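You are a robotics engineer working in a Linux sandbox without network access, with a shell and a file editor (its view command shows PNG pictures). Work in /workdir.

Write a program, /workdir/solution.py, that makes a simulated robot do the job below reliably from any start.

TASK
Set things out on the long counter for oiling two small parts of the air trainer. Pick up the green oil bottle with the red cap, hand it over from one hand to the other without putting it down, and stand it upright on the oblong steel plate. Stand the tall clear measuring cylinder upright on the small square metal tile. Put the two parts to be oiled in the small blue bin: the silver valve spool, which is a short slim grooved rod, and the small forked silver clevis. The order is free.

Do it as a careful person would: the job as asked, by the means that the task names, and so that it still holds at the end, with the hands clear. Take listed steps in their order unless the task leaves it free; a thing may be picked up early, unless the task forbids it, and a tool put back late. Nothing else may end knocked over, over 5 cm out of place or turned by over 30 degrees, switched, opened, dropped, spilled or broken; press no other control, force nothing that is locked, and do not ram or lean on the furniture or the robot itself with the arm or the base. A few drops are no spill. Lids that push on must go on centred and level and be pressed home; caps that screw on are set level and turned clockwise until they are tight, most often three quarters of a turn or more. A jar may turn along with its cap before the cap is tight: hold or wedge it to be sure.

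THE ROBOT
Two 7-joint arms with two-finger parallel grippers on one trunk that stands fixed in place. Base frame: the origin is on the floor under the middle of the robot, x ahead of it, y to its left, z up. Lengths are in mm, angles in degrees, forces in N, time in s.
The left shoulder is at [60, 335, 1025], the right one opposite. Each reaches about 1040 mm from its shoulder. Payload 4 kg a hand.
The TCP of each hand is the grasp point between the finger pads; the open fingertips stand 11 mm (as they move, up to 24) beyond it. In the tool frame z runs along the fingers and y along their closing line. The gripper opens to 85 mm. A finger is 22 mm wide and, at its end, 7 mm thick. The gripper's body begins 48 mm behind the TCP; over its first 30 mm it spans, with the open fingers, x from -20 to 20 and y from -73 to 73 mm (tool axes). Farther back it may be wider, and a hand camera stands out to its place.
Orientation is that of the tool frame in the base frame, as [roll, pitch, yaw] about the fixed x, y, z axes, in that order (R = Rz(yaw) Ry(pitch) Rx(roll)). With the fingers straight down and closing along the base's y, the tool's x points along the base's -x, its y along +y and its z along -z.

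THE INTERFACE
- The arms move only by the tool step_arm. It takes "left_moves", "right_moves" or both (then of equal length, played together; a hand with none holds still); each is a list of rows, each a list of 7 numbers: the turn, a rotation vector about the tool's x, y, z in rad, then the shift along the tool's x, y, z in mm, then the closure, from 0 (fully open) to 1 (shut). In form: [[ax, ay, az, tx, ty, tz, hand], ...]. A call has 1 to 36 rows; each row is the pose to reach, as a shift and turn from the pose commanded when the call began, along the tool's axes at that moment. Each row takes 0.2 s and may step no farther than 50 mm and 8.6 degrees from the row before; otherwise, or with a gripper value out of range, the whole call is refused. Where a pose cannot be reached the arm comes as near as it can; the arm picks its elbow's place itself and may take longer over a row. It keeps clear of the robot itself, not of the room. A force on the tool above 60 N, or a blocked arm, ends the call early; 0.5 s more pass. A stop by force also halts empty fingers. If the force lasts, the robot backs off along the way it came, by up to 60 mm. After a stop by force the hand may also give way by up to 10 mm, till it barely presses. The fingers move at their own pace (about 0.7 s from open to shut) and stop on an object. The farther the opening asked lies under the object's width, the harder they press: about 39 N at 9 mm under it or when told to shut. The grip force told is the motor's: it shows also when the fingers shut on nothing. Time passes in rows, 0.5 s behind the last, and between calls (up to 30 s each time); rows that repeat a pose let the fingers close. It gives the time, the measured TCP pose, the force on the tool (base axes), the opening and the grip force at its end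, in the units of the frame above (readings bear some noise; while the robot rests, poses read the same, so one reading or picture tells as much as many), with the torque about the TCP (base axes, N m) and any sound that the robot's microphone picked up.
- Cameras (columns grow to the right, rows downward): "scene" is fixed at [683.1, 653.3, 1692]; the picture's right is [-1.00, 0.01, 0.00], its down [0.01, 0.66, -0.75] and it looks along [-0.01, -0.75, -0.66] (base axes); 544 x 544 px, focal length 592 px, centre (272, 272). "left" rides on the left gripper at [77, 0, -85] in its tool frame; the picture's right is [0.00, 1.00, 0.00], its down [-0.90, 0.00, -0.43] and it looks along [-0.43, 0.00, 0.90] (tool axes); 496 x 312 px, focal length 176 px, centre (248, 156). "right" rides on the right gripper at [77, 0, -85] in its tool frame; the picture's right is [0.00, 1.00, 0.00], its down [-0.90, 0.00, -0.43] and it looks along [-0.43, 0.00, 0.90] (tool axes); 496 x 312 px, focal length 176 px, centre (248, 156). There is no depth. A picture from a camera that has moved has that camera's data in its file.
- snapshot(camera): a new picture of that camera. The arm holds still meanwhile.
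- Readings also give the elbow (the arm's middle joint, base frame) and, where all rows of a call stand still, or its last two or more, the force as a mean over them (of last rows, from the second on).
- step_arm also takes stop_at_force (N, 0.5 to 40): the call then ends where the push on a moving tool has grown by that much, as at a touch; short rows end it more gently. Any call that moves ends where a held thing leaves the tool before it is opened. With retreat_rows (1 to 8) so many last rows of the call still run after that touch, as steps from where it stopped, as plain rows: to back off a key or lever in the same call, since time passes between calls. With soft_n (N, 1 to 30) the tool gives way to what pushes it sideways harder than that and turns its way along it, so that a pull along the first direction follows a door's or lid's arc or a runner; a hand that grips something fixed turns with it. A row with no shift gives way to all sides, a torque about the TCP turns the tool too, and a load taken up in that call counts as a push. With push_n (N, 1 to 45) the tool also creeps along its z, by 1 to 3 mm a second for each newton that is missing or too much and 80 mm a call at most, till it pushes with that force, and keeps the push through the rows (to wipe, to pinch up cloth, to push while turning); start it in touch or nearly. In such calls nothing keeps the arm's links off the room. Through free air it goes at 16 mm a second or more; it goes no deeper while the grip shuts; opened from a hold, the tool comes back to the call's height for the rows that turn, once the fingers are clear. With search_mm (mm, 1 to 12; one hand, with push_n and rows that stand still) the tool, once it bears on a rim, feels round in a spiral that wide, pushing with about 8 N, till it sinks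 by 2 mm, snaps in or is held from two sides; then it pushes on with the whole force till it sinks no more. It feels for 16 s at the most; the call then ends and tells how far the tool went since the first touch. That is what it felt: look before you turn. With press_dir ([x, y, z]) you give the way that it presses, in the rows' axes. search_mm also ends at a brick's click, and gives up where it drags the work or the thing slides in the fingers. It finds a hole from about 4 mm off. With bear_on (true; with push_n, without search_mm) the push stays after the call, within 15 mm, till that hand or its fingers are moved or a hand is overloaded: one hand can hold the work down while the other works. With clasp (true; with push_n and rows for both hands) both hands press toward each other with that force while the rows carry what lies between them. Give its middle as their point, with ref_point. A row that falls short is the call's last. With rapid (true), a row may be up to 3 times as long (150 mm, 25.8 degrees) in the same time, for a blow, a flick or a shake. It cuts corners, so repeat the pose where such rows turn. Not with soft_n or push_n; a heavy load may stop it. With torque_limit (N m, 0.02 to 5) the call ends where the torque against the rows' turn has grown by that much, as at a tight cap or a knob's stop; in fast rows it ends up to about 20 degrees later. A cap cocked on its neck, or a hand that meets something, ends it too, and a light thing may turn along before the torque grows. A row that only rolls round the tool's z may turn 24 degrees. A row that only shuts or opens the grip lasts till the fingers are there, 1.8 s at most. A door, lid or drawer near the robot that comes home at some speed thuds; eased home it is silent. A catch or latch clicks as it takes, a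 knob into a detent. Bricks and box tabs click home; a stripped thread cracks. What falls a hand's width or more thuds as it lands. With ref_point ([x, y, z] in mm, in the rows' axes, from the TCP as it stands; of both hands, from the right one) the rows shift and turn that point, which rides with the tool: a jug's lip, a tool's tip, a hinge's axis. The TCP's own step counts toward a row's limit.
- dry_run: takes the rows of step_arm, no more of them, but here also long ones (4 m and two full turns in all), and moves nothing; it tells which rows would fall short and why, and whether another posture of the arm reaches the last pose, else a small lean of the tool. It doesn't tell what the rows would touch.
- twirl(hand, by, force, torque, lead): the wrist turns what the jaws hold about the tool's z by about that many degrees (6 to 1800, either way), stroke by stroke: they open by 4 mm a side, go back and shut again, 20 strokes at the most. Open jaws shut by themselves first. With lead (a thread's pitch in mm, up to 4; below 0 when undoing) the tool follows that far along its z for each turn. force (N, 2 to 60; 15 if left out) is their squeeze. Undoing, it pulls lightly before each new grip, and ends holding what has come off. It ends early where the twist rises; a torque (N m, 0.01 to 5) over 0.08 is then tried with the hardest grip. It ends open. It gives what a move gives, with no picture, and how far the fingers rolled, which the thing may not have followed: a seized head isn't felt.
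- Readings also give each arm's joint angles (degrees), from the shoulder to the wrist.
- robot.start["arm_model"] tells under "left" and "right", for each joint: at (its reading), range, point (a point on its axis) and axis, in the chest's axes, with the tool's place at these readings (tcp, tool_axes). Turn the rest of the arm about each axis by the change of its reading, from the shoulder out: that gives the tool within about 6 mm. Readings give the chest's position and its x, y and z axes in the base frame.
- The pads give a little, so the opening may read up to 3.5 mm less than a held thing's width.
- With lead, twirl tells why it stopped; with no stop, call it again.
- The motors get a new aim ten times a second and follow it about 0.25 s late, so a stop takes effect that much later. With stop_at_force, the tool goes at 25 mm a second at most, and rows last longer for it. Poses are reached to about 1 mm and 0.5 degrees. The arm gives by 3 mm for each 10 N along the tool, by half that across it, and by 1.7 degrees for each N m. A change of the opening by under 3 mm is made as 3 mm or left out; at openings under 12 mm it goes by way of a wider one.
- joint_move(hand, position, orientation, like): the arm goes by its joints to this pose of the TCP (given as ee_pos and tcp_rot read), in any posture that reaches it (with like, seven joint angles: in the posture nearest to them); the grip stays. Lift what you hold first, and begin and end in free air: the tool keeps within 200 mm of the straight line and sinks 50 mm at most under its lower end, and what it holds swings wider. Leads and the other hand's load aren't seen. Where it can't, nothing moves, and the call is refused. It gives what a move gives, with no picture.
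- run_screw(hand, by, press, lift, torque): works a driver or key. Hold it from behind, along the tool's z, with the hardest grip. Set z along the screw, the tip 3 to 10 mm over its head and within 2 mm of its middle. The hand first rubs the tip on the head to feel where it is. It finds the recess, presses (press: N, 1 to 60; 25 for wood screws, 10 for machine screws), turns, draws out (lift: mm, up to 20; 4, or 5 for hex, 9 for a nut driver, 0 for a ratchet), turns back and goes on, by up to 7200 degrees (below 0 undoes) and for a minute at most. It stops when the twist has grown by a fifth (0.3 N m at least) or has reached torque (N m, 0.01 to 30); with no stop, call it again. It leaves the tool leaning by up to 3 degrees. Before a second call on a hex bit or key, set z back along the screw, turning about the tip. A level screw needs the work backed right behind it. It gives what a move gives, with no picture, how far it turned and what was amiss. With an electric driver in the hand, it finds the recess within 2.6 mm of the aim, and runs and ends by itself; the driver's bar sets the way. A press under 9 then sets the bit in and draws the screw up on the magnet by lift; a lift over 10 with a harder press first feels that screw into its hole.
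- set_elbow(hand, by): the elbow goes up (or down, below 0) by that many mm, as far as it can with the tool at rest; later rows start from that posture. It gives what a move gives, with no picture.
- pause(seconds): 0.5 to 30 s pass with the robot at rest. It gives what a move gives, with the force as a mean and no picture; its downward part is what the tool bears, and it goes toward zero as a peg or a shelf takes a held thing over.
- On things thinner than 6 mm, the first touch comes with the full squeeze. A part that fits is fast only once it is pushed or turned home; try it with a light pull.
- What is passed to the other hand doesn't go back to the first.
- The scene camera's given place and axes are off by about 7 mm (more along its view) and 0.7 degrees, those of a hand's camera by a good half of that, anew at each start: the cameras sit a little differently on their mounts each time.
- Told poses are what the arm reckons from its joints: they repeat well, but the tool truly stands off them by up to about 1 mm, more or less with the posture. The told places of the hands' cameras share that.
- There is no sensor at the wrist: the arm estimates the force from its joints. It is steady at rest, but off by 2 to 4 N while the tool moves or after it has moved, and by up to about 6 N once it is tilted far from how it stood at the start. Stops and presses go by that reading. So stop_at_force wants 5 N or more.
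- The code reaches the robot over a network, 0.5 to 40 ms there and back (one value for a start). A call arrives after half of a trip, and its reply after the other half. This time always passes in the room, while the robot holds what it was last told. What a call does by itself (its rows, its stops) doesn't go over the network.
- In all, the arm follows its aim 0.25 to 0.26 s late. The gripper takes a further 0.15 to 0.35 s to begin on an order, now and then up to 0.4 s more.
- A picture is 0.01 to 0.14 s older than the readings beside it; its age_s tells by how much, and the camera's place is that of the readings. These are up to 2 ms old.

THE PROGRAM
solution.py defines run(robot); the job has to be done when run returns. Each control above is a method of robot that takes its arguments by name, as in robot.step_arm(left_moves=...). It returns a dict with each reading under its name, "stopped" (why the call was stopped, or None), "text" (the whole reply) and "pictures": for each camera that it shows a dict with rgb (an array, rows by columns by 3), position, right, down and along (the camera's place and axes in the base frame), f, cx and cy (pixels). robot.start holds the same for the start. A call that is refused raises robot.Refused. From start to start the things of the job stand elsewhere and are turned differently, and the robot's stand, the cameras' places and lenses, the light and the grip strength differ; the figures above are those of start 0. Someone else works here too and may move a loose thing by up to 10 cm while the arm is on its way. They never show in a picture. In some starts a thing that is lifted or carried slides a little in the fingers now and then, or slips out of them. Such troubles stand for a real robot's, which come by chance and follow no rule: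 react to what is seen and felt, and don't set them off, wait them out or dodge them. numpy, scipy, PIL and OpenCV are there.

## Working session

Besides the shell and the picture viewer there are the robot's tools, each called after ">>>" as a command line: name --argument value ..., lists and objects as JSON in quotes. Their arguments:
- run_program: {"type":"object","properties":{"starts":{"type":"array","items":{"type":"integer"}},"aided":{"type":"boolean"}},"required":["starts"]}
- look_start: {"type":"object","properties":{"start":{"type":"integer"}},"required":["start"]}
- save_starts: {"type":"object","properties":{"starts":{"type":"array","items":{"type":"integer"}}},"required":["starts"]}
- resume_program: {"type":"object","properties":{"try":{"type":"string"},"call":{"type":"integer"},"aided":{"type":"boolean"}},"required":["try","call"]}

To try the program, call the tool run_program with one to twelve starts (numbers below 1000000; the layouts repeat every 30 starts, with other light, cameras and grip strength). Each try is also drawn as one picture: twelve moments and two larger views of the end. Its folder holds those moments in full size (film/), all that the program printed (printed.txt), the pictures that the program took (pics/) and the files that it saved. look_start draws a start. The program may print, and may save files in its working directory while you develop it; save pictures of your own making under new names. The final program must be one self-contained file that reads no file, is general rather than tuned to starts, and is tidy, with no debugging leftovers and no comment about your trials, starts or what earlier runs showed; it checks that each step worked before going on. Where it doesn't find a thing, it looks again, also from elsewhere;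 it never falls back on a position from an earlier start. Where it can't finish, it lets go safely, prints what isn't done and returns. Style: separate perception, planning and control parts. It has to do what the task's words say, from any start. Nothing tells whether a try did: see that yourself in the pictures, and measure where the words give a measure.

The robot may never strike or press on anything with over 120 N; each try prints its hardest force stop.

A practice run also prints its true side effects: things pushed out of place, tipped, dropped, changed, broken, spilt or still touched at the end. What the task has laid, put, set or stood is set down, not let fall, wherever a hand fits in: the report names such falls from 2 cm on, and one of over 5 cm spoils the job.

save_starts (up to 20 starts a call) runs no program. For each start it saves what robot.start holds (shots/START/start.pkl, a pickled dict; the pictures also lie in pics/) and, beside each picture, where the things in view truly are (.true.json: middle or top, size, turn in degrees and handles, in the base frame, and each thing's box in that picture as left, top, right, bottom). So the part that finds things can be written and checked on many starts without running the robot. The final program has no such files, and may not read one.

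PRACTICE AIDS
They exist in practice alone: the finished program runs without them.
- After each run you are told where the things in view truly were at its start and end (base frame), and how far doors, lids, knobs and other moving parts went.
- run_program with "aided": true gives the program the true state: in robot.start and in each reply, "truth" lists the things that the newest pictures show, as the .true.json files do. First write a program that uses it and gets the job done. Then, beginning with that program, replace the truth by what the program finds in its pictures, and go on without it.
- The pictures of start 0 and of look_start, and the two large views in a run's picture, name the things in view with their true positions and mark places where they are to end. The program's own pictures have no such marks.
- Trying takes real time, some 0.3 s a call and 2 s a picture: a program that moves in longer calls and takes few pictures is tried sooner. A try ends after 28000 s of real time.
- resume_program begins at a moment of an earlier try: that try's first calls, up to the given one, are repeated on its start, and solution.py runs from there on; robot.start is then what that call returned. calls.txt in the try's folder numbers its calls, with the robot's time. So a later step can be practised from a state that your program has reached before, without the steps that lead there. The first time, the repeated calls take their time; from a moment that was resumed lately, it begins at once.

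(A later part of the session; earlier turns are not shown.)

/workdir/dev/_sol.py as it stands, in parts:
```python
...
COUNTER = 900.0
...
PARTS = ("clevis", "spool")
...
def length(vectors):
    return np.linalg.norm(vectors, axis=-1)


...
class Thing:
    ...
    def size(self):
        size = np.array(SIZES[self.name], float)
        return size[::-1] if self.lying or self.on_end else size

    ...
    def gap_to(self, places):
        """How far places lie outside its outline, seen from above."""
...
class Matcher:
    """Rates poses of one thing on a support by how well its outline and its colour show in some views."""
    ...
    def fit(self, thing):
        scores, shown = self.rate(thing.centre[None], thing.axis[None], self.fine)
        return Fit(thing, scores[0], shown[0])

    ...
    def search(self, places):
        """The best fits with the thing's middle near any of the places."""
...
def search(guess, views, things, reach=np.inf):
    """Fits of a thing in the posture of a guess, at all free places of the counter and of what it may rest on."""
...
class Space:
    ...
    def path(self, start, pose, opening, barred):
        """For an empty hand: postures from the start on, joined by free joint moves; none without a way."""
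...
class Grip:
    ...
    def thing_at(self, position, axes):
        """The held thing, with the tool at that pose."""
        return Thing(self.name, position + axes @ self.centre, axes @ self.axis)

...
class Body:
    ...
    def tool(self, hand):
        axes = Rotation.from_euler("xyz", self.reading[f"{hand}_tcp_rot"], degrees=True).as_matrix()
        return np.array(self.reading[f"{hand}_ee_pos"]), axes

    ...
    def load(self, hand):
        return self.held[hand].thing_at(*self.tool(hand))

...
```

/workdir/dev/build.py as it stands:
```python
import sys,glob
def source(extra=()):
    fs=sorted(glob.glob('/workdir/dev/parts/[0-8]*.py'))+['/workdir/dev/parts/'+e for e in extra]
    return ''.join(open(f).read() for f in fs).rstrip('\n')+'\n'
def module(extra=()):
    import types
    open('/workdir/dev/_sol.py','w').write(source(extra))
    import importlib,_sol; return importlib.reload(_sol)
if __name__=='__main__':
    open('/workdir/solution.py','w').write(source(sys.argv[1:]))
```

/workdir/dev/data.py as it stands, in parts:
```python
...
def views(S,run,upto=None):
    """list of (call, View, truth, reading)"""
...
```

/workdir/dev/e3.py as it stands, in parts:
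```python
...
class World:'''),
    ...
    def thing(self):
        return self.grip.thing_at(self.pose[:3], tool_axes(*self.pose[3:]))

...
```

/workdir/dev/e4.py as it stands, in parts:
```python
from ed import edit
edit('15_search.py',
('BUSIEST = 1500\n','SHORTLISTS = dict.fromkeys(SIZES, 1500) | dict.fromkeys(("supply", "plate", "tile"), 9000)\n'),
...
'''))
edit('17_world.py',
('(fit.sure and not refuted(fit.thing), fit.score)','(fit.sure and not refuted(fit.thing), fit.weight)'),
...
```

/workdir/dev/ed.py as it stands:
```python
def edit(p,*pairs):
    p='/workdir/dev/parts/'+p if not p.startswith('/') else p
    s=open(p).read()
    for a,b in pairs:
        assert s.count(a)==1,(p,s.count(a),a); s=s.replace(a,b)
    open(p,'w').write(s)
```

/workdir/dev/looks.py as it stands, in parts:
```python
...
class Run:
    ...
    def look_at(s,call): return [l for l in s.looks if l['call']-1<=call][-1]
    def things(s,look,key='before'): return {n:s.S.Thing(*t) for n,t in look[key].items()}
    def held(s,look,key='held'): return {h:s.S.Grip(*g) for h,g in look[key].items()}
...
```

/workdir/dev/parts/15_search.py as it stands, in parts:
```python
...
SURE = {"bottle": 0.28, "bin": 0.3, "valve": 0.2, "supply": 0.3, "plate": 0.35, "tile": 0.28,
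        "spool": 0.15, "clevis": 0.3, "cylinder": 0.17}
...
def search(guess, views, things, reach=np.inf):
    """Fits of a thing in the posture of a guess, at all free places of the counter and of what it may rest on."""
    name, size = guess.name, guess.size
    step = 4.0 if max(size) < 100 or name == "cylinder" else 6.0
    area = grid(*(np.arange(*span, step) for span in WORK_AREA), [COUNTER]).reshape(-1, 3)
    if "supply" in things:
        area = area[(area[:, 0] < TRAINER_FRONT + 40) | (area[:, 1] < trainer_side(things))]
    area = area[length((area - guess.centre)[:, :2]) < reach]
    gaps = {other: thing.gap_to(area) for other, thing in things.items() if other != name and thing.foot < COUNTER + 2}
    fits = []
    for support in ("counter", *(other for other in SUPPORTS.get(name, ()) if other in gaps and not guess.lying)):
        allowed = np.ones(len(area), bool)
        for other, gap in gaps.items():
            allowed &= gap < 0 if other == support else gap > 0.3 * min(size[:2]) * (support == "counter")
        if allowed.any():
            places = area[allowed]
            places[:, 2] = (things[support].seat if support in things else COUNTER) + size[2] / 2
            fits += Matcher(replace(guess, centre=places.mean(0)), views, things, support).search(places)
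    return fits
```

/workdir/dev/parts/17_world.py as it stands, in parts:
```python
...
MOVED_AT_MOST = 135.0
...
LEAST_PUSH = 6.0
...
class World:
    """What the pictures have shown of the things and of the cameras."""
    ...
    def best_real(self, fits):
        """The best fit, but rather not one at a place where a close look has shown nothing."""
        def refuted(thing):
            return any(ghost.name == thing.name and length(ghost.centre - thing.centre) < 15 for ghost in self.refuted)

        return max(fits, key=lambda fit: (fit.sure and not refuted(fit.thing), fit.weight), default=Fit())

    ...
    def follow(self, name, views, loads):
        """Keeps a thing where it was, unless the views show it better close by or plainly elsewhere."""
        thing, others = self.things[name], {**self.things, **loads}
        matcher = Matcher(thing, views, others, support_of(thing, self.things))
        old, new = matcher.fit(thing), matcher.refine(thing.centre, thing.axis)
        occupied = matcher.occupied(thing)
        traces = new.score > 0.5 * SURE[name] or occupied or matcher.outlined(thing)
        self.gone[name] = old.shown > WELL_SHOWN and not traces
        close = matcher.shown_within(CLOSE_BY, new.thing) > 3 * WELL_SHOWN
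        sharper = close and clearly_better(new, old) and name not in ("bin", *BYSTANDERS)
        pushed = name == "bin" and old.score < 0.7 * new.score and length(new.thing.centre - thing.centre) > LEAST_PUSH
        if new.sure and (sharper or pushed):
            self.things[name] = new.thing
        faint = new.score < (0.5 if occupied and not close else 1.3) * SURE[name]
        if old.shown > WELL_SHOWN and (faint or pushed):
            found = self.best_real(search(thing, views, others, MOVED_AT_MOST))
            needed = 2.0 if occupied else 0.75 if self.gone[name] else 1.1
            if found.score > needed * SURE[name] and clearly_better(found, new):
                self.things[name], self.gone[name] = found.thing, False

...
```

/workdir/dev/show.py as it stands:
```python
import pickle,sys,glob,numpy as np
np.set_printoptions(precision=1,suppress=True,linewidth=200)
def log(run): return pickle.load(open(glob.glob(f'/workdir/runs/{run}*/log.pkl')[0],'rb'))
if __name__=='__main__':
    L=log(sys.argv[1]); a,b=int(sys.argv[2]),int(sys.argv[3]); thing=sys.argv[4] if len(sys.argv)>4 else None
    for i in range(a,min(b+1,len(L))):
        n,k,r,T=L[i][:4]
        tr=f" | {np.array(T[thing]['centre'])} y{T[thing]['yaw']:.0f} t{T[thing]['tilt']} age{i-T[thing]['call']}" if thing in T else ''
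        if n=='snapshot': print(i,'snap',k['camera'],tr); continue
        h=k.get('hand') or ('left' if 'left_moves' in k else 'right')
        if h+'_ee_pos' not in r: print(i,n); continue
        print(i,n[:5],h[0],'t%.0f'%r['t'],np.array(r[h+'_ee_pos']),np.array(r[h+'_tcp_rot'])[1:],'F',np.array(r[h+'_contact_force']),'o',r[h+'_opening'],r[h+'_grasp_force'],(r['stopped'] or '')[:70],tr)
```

View /tmp/b1.png

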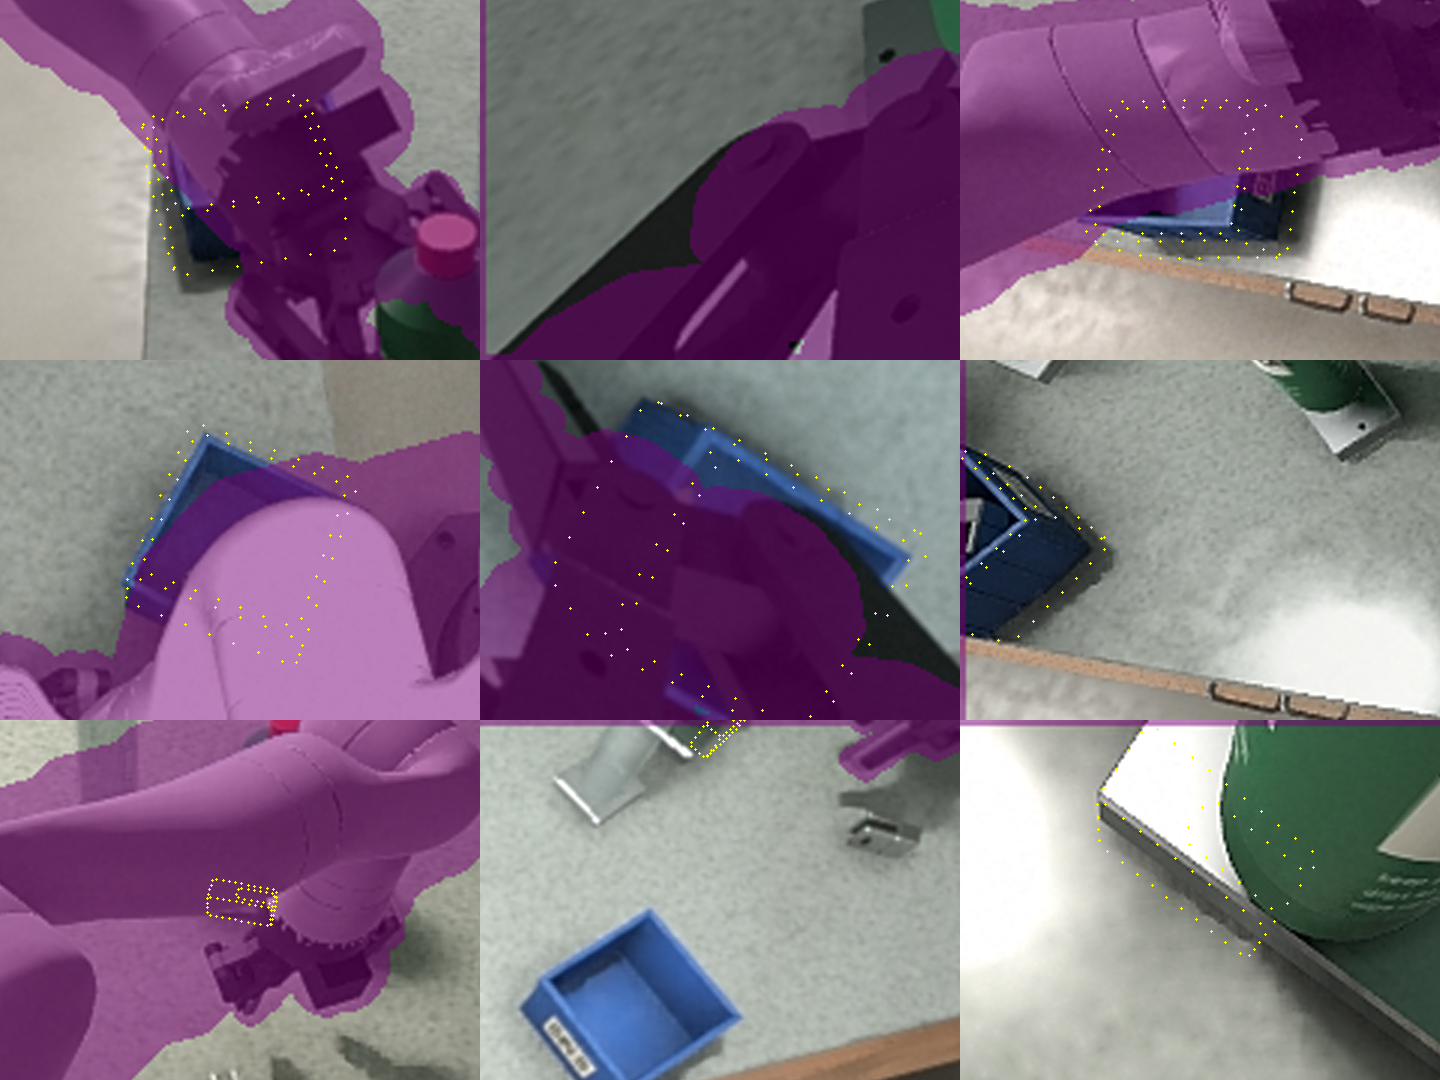

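```bash
cd /workdir/dev; export OMP_NUM_THREADS=1 OPENBLAS_NUM_THREADS=1; cat > /tmp/b2.py <<'E'
import build,data,looks,numpy as np,sys,glob,os,pickle
S=build.module()
np.set_printoptions(precision=1,suppress=True,linewidth=200)
for d in sorted(glob.glob('/workdir/runs/02[0-7]_*')):
    if not os.path.exists(d+'/looks.pkl') or d.endswith('115'): continue
    LL=pickle.load(open(d+'/looks.pkl','rb'))
    ev=[l for l in LL if 'bin' in l['before'] and 'bin' in l['after'] and S.length(l['before']['bin'][1]-l['after']['bin'][1])>1]
    if not ev: continue
    R=looks.Run(S,os.path.basename(d))
    for l in ev:
        V=R.views(l); th=R.things(l); af=R.things(l,'after'); T=R.L[l['call']-1][3]['bin']
        m=S.Matcher(th['bin'],V,th,'counter'); o,n=m.fit(th['bin']),m.fit(af['bin'])
        print(os.path.basename(d),l['call']-1,'shift %.0f'%S.length(th['bin'].centre-af['bin'].centre),'err old %.0f new %.0f'%tuple(S.length((x['bin'].centre-T['centre'])[:2]) for x in (th,af)),'old %.2f/%.0f new %.2f/%.0f'%(o.score,o.shown,n.score,n.shown),'w %.2f'%n.weight,flush=True)
E
PYTHONPATH=.:$PYTHONPATH python3 /tmp/b2.py
```

```text
020_start41 218 shift 4 err old 2 new 2 old 0.45/876 new 0.56/833 w 0.41
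020_start41 288 shift 4 err old 2 new 2 old 0.45/606 new 0.50/588 w 0.33
020_start45 100 shift 1 err old 2 new 3 old 0.56/792 new 0.67/798 w 0.48
020_start45 126 shift 5 err old 3 new 2 old 0.48/654 new 0.62/680 w 0.43
020_start45 246 shift 4 err old 2 new 2 old 0.51/931 new 0.64/949 w 0.49
020_start45 274 shift 3 err old 2 new 1 old 0.52/788 new 0.61/760 w 0.44
020_start46 132 shift 2 err old 0 new 2 old 0.30/792 new 0.38/816 w 0.28
020_start46 271 shift 1 err old 2 new 3 old 0.37/258 new 0.43/284 w 0.21
020_start46 291 shift 3 err old 2 new 1 old 0.39/486 new 0.49/486 w 0.31
020_start46 303 shift 1 err old 1 new 2 old 0.45/567 new 0.55/560 w 0.36
020_start47 165 shift 2 err old 3 new 2 old 0.58/632 new 0.69/633 w 0.47
020_start47 258 shift 8 err old 6 new 2 old 0.28/928 new 0.55/1004 w 0.43
020_start48 286 shift 2 err old 0 new 2 old 0.49/1136 new 0.58/1179 w 0.46
020_start60 208 shift 4 err old 1 new 3 old 0.50/1150 new 0.61/1138 w 0.48
020_start60 293 shift 5 err old 3 new 2 old 0.34/902 new 0.54/845 w 0.40
020_start60 325 shift 2 err old 2 new 1 old 0.51/1087 new 0.59/1125 w 0.46
020_start61 219 shift 1 err old 2 new 2 old 0.52/739 new 0.59/758 w 0.43
020_start62 110 shift 3 err old 2 new 1 old 0.55/1230 new 0.64/1245 w 0.52
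020_start62 360 shift 2 err old 1 new 2 old 0.46/1042 new 0.51/1064 w 0.39
021_start65 288 shift 4 err old 4 new 2 old 0.41/664 new 0.53/541 w 0.34
021_start65 312 shift 4 err old 2 new 3 old 0.47/989 new 0.58/979 w 0.45
021_start65 332 shift 4 err old 3 new 2 old 0.52/851 new 0.59/806 w 0.43
021_start65 352 shift 4 err old 2 new 2 old 0.50/1026 new 0.59/1065 w 0.46
021_start65 368 shift 1 err old 2 new 3 old 0.45/869 new 0.52/885 w 0.39
021_start65 380 shift 4 err old 3 new 1 old 0.46/925 new 0.58/868 w 0.43
021_start65 400 shift 3 err old 1 new 2 old 0.49/934 new 0.58/962 w 0.44
021_start65 428 shift 5 err old 2 new 2 old 0.46/864 new 0.57/829 w 0.42
021_start65 460 shift 4 err old 2 new 2 old 0.48/864 new 0.56/881 w 0.42
021_start65 484 shift 2 err old 2 new 1 old 0.48/883 new 0.58/874 w 0.43
021_start65 516 shift 3 err old 1 new 2 old 0.49/954 new 0.54/968 w 0.42
021_start65 528 shift 3 err old 2 new 0 old 0.49/1011 new 0.55/977 w 0.42
021_start65 532 shift 3 err old 0 new 3 old 0.44/1020 new 0.54/1073 w 0.42
021_start65 551 shift 4 err old 3 new 1 old 0.46/884 new 0.61/839 w 0.45
021_start65 579 shift 3 err old 1 new 2 old 0.51/885 new 0.57/905 w 0.43
021_start65 603 shift 2 err old 2 new 0 old 0.46/903 new 0.56/895 w 0.42
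021_start65 653 shift 3 err old 0 new 3 old 0.51/933 new 0.62/982 w 0.48
021_start66 309 shift 3 err old 2 new 3 old 0.42/893 new 0.53/863 w 0.39
021_start67 209 shift 3 err old 2 new 2 old 0.54/1173 new 0.68/1176 w 0.54
021_start68 306 shift 33 err old 31 new 2 old 0.04/1061 new 0.57/727 w 0.40
021_start69 49 shift 4 err old 3 new 1 old 0.56/771 new 0.67/787 w 0.49
021_start69 163 shift 4 err old 1 new 4 old 0.33/128 new 0.47/103 w 0.12
021_start69 253 shift 3 err old 4 new 1 old 0.40/438 new 0.64/445 w 0.38
021_start69 281 shift 3 err old 1 new 2 old 0.50/679 new 0.63/623 w 0.42
021_start69 296 shift 3 err old 2 new 1 old 0.59/548 new 0.72/503 w 0.45
021_start70 96 shift 6 err old 1 new 7 old 0.52/617 new 0.64/616 w 0.43
021_start70 199 shift 4 err old 7 new 3 old 0.48/977 new 0.60/934 w 0.45
021_start70 291 shift 3 err old 2 new 2 old 0.51/1008 new 0.63/950 w 0.48
021_start71 208 shift 5 err old 3 new 3 old 0.47/867 new 0.58/892 w 0.43
021_start71 277 shift 3 err old 3 new 3 old 0.38/481 new 0.48/563 w 0.32
021_start71 309 shift 4 err old 3 new 3 old 0.43/648 new 0.59/612 w 0.40
021_start72 357 shift 4 err old 2 new 3 old 0.47/822 new 0.56/844 w 0.41
021_start72 369 shift 3 err old 3 new 2 old 0.54/774 new 0.66/780 w 0.48
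021_start73 298 shift 3 err old 3 new 1 old 0.41/379 new 0.46/371 w 0.25
021_start73 302 shift 2 err old 1 new 2 old 0.44/492 new 0.56/484 w 0.34
022_start79 248 shift 12 err old 12 new 1 old 0.30/1297 new 0.62/1378 w 0.51
022_start79 255 shift 8 err old 10 new 2 old 0.34/1253 new 0.62/1368 w 0.51
022_start79 270 shift 13 err old 13 new 2 old 0.33/1247 new 0.61/1419 w 0.50
024_start79 15 shift 11 err old 12 new 1 old 0.29/1323 new 0.62/1361 w 0.51
026_start100 64 shift 8 err old 8 new 2 old 0.40/1188 new 0.62/1284 w 0.50
026_start100 79 shift 16 err old 18 new 3 old 0.24/1485 new 0.64/1451 w 0.53
026_start100 296 shift 12 err old 13 new 2 old 0.16/851 new 0.55/886 w 0.41
026_start100 300 shift 8 err old 6 new 3 old 0.41/874 new 0.58/877 w 0.43
027_start112 94 shift 15 err old 2 new 16 old 0.17/49 new 0.33/129 w 0.10
027_start112 110 shift 14 err old 16 new 2 old 0.38/446 new 0.67/349 w 0.36
027_start113 226 shift 12 err old 2 new 14 old 0.14/127 new 0.39/316 w 0.20
027_start113 249 shift 9 err old 14 new 8 old 0.22/125 new 0.40/129 w 0.12
027_start113 263 shift 10 err old 8 new 3 old 0.34/276 new 0.52/315 w 0.27
```

```bash
cd /workdir/dev; export OMP_NUM_THREADS=1 OPENBLAS_NUM_THREADS=1; python3 - <<'E'
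from ed import edit
edit('17_world.py',
('''        pushed = name == "bin" and old.score < 0.7 * new.score and length(new.thing.centre - thing.centre) > LEAST_PUSH
''','''        shifted = old.score < 0.7 * new.score and length(new.thing.centre - thing.centre) > LEAST_PUSH
        pushed = name == "bin" and shifted and new.weight > SURE[name]
'''))
edit('15_search.py',
('''    gaps = {other: thing.gap_to(area) for other, thing in things.items() if other != name and thing.foot < COUNTER + 2}
''','''    gaps = {other: thing.gap_to(area) for other, thing in things.items()
            if other != name and (thing.foot < COUNTER + 2 or (thing.standing and name in PARTS))}
'''),
('''gap > 0.3 * min(size[:2]) * (support == "counter")''','''gap > 0.3 * min(size[:2])'''))
E
cat > /tmp/b3.py <<'E'
import build,data,looks,numpy as np,sys,cv2
S=build.module()
np.set_printoptions(precision=1,suppress=True,linewidth=200)
for run,call,name in [('027_start112',94,'bin'),('027_start113',226,'bin'),('027_start110',190,'clevis'),('022_start79',248,'bin'),('021_start68',306,'bin')]:
    R=looks.Run(S,run); l=R.look_at(call); V=R.views(l); W=S.World(); W.things=R.things(l)
    loads={g.name:g.thing_at(*R.tool(call,h)) for h,g in R.held(l).items()}
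    W.follow(name,V,loads); print(run,name,W.things[name].centre-R.L[l['call']-1][3][name]['centre'],W.gone)
E
PYTHONPATH=.:$PYTHONPATH python3 /tmp/b3.py; grep -n "0.3 \* min" parts/15_search.py
```

```text
027_start112 bin [-0.9 -1.9  0. ] {'bin': np.False_}
027_start113 bin [-0.1 -2.1  0. ] {'bin': False}
027_start110 clevis [144.6 118.9  12. ] {'clevis': False}
022_start79 bin [-1.1 -0.1  0. ] {'bin': False}
021_start68 bin [-1.9 -1.   0. ] {'bin': False}
184:            allowed &= gap < 0 if other == support else gap > 0.3 * min(size[:2])
```

```bash
cd /workdir/dev; export OMP_NUM_THREADS=1 OPENBLAS_NUM_THREADS=1; python3 - <<'E'
from ed import edit
edit('17_world.py',
('''            found = self.best_real(search(thing, views, others, MOVED_AT_MOST))
''','''            fits = search(thing, views, others, MOVED_AT_MOST)
            found = self.best_real(fit for fit in fits if fit.thing.foot < thing.foot + 1)
'''))
E
PYTHONPATH=.:$PYTHONPATH python3 /tmp/b3.py; python3 show.py 027_start113 262 345 spool | cut -c1-220 | head -100
```

```text
027_start112 bin [-0.9 -1.9  0. ] {'bin': np.False_}
027_start113 bin [-0.1 -2.1  0. ] {'bin': False}
027_start110 clevis [0.  1.5 0. ] {'clevis': False}
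022_start79 bin [-1.1 -0.1  0. ] {'bin': False}
021_start68 bin [-1.9 -1.   0. ] {'bin': False}
262 snap left  | [572. 246. 908.] y-46 t0 age0
263 snap right  | [572. 246. 908.] y-46 t0 age0
264 snap scene  | [572. 246. 908.] y-46 t0 age0
265 snap left  | [572. 246. 908.] y-46 t0 age0
266 snap right  | [572. 246. 908.] y-46 t0 age0
267 joint l t311 [ 559.5  228.1 1003.9] [-9.8 53.6] F [0.4 0.6 1.8] o 85.2 0.1   | [572. 246. 908.] y-46 t0 age0
268 snap scene  | [572. 246. 908.] y-46 t0 age0
269 snap left  | [572. 246. 908.] y-46 t0 age0
270 snap right  | [572. 246. 908.] y-46 t0 age0
271 step_ l t314 [564.7 235.5 954.8] [-10.   54.2] F [0.6 0.7 2.6] o 85.2 0.0   | [572. 246. 908.] y-46 t0 age0
272 snap scene  | [572. 246. 908.] y-46 t0 age0
273 snap left  | [572. 246. 908.] y-46 t0 age0
274 snap right  | [572. 246. 908.] y-46 t0 age0
275 step_ l t317 [564.7 241.3 920. ] [-10.2  43.5] F [-0.1  0.   2.2] o 85.2 0.0   | [572. 246. 908.] y-46 t0 age0
276 step_ l t318 [564.7 241.3 920. ] [-10.2  43.5] F [-0.1  0.   2.1] o 75.3 0.1   | [572. 246. 908.] y-46 t0 age0
277 step_ l t320 [564.8 241.2 920.2] [-10.2  43.5] F [ 0.2 -0.4  2.6] o 69.9 32.7   | [571. 247. 908.] y-46 t1 age0
278 step_ l t321 [564.4 241.7 934. ] [-10.1  43.6] F [ 0.8 -0.1 -1.1] o 69.9 32.3   | [570. 247. 922.] y-46 t1 age0
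279 snap scene  | [570. 247. 922.] y-46 t1 age0
280 snap left  | [570. 247. 922.] y-46 t1 age0
281 snap right  | [570. 247. 922.] y-46 t1 age0
282 step_ l t325 [546.5 198.7 972.1] [-7.1 47.4] F [ 0.1 -0.4  0. ] o 69.9 32.5   | [552. 204. 959.] y-42 t2 age0
283 snap scene  | [552. 204. 959.] y-42 t2 age0
284 snap left  | [552. 204. 959.] y-42 t3 age0
285 snap right  | [551. 204. 959.] y-42 t3 age0
286 step_ l t326 [542.3 189.7 972.1] [-6.6 48.5] F [-0.4  0.4  0.9] o 69.9 32.3   | [547. 195. 959.] y-41 t3 age0
287 snap scene  | [547. 195. 959.] y-41 t3 age0
288 snap left  | [547. 195. 959.] y-41 t3 age0
289 snap right  | [547. 195. 959.] y-41 t3 age0
290 step_ l t328 [537.8 178.  972.6] [-5.4 49.3] F [-0.3  0.8  0.2] o 69.9 32.5   | [543. 184. 960.] y-40 t4 age0
291 snap scene  | [543. 184. 960.] y-40 t4 age0
292 snap left  | [543. 183. 960.] y-40 t4 age0
293 snap right  | [543. 183. 960.] y-40 t4 age0
294 step_ l t330 [532.9 168.4 972.4] [-4.7 50.3] F [-0.5  0.2  0.4] o 69.9 32.4   | [538. 174. 959.] y-39 t5 age0
295 snap scene  | [538. 174. 959.] y-39 t5 age0
296 snap left  | [538. 174. 959.] y-39 t5 age0
297 snap right  | [538. 174. 959.] y-39 t5 age0
298 step_ l t331 [528.8 157.6 971.7] [-4.2 51.7] F [ 0.4 -0.1  0.5] o 69.9 32.5   | [533. 163. 959.] y-38 t5 age0
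299 snap scene  | [533. 163. 959.] y-38 t5 age0
300 snap left  | [533. 163. 959.] y-38 t5 age0
301 snap right  | [533. 163. 959.] y-38 t5 age0
302 step_ l t332 [524.7 147.3 972.7] [-3.3 52.3] F [0.8 0.5 0.4] o 69.9 32.5   | [529. 153. 959.] y-37 t6 age0
303 snap scene  | [529. 153. 959.] y-37 t6 age0
304 snap left  | [529. 153. 959.] y-37 t6 age0
305 snap right  | [529. 152. 959.] y-37 t6 age0
306 step_ l t334 [520.1 136.3 973.2] [-2.3 53.5] F [-0.9  1.5  0.2] o 69.9 32.8   | [524. 142. 960.] y-36 t7 age0
307 snap scene  | [524. 142. 960.] y-36 t7 age0
308 snap left  | [524. 142. 960.] y-36 t7 age0
309 snap right  | [524. 142. 960.] y-36 t7 age0
310 step_ l t335 [520.3 136.4 971.3] [-2.5 53.6] F [-0.7  0.7  0.4] o 69.9 32.1   | [524. 142. 958.] y-36 t7 age0
311 snap scene  | [524. 142. 958.] y-36 t7 age0
312 snap left  | [524. 142. 958.] y-36 t7 age0
313 snap right  | [524. 142. 958.] y-36 t7 age0
314 step_ l t336 [508.3 136.4 973.2] [-2.2 54. ] F [-0.2  0.1  2. ] o 69.9 32.0   | [512. 142. 960.] y-36 t7 age0
315 snap scene  | [512. 142. 960.] y-36 t7 age0
316 snap left  | [512. 142. 960.] y-36 t7 age0
317 snap right  | [512. 142. 960.] y-36 t7 age0
318 step_ l t338 [499.3 136.9 972.6] [-1.5 54.5] F [0.6 0.6 1.2] o 69.9 31.7   | [503. 142. 959.] y-35 t8 age0
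319 snap scene  | [503. 142. 959.] y-35 t8 age0
320 snap left  | [503. 142. 959.] y-35 t8 age0
321 snap right  | [503. 142. 959.] y-35 t8 age0
322 step_ l t339 [487.7 137.7 972.4] [-1.1 55.5] F [0.6 0.6 0. ] o 69.9 32.0   | [491. 143. 959.] y-34 t8 age0
323 snap scene  | [491. 143. 959.] y-34 t8 age0
324 snap left  | [491. 143. 959.] y-34 t8 age0
325 snap right  | [491. 143. 959.] y-34 t8 age0
326 step_ l t340 [465.5 138.2 972.3] [ 0.  56.6] F [0.  0.2 0.5] o 69.9 31.8   | [469. 143. 959.] y-33 t10 age0
327 snap scene  | [469. 143. 959.] y-33 t10 age0
328 snap left  | [469. 143. 959.] y-33 t10 age0
329 snap right  | [469. 143. 959.] y-33 t10 age0
330 step_ l t344 [466.1 137.7 942.6] [ 0.1 56.6] F [-0.6  0.8  0.5] o 69.9 32.8 stopped in row 12 (left hand): the force on the tool changed by as muc  | [470. 143. 929.] y-33 t10 age0
331 step_ l t346 [466.4 137.9 972.7] [ 0.  57.1] F [0.  0.9 0.2] o 69.9 32.4   | [470. 143. 959.] y-32 t10 age0
332 snap scene  | [470. 143. 959.] y-32 t10 age0
333 snap left  | [470. 143. 959.] y-32 t10 age0
334 snap right  | [470. 143. 959.] y-32 t10 age0
335 step_ l t350 [466.9 138.1 972.1] [ 0.1 10.3] F [-0.5  0.2  0.9] o 69.9 32.7   | [473. 139. 958.] y-79 t10 age0
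336 snap scene  | [473. 139. 958.] y-79 t10 age0
337 snap left  | [473. 139. 958.] y-79 t10 age0
338 snap right  | [473. 139. 958.] y-79 t10 age0
339 step_ l t351 [466.3 137.6 972.9] [-0.3  6.2] F [0.1 0.2 0.8] o 69.9 32.2   | [472. 138. 959.] y-83 t9 age0
340 snap scene  | [472. 138. 959.] y-83 t9 age0
341 snap left  | [472. 138. 959.] y-83 t9 age0
342 snap right  | [472. 138. 959.] y-83 t9 age0
343 step_ l t352 [466.3 137.6 972.2] [0.2 2.3] F [-0.1  1.3  1.1] o 69.9 32.2   | [472. 138. 959.] y-87 t10 age0
344 snap scene  | [472. 138. 959.] y-87 t10 age0
345 snap left  | [472. 138. 959.] y-87 t10 age0
```

```bash
cd /workdir/dev; python3 lint.py; python3 build.py 90_truth.py
```

```text
2109 lines
unused def run
long function grasp 39
undefined set()
0 triple blanks
['# The things and the robot', 'SIZES = {  # in the order in which they are looked for, the plainest first', 'PROFILES = {  # (height, radius) of the two vessels', "# Perception: pictures and the cameras' true places", "# Perception: the things' outlines", '# Perception: finding things', '# Perception: keeping track of the things', '# Planning: the arms', "ARM_WEIGHTS = (18.2, 20.4, 11.1)  # the arm's weight as shared out to its elbow, wrist and TCP", '# Planning: free space and paths', "OVER_RIM = 2.0  # a part skims the bin's rim, so that it can't fall far into the bin", "FURNITURE = [(-10, 0, 0, 0, 0, 60, 0, 2000), (1100, -1330, 0, 500, 500, 0, 0, 2000)]  # the trunk, the counter's end", '# Planning: grips and the order of the work', "PART_GRIPS = (  # the fingers' play, shifts, gaps and leeway: roomy grips first, then those for tight places", '# Ways to take and to leave things', '# Whole transfers', '# The order', '# Control: the arms', '# Control: the job', '# Looking', '# Moving', '# Skills', '# The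 whole']
```

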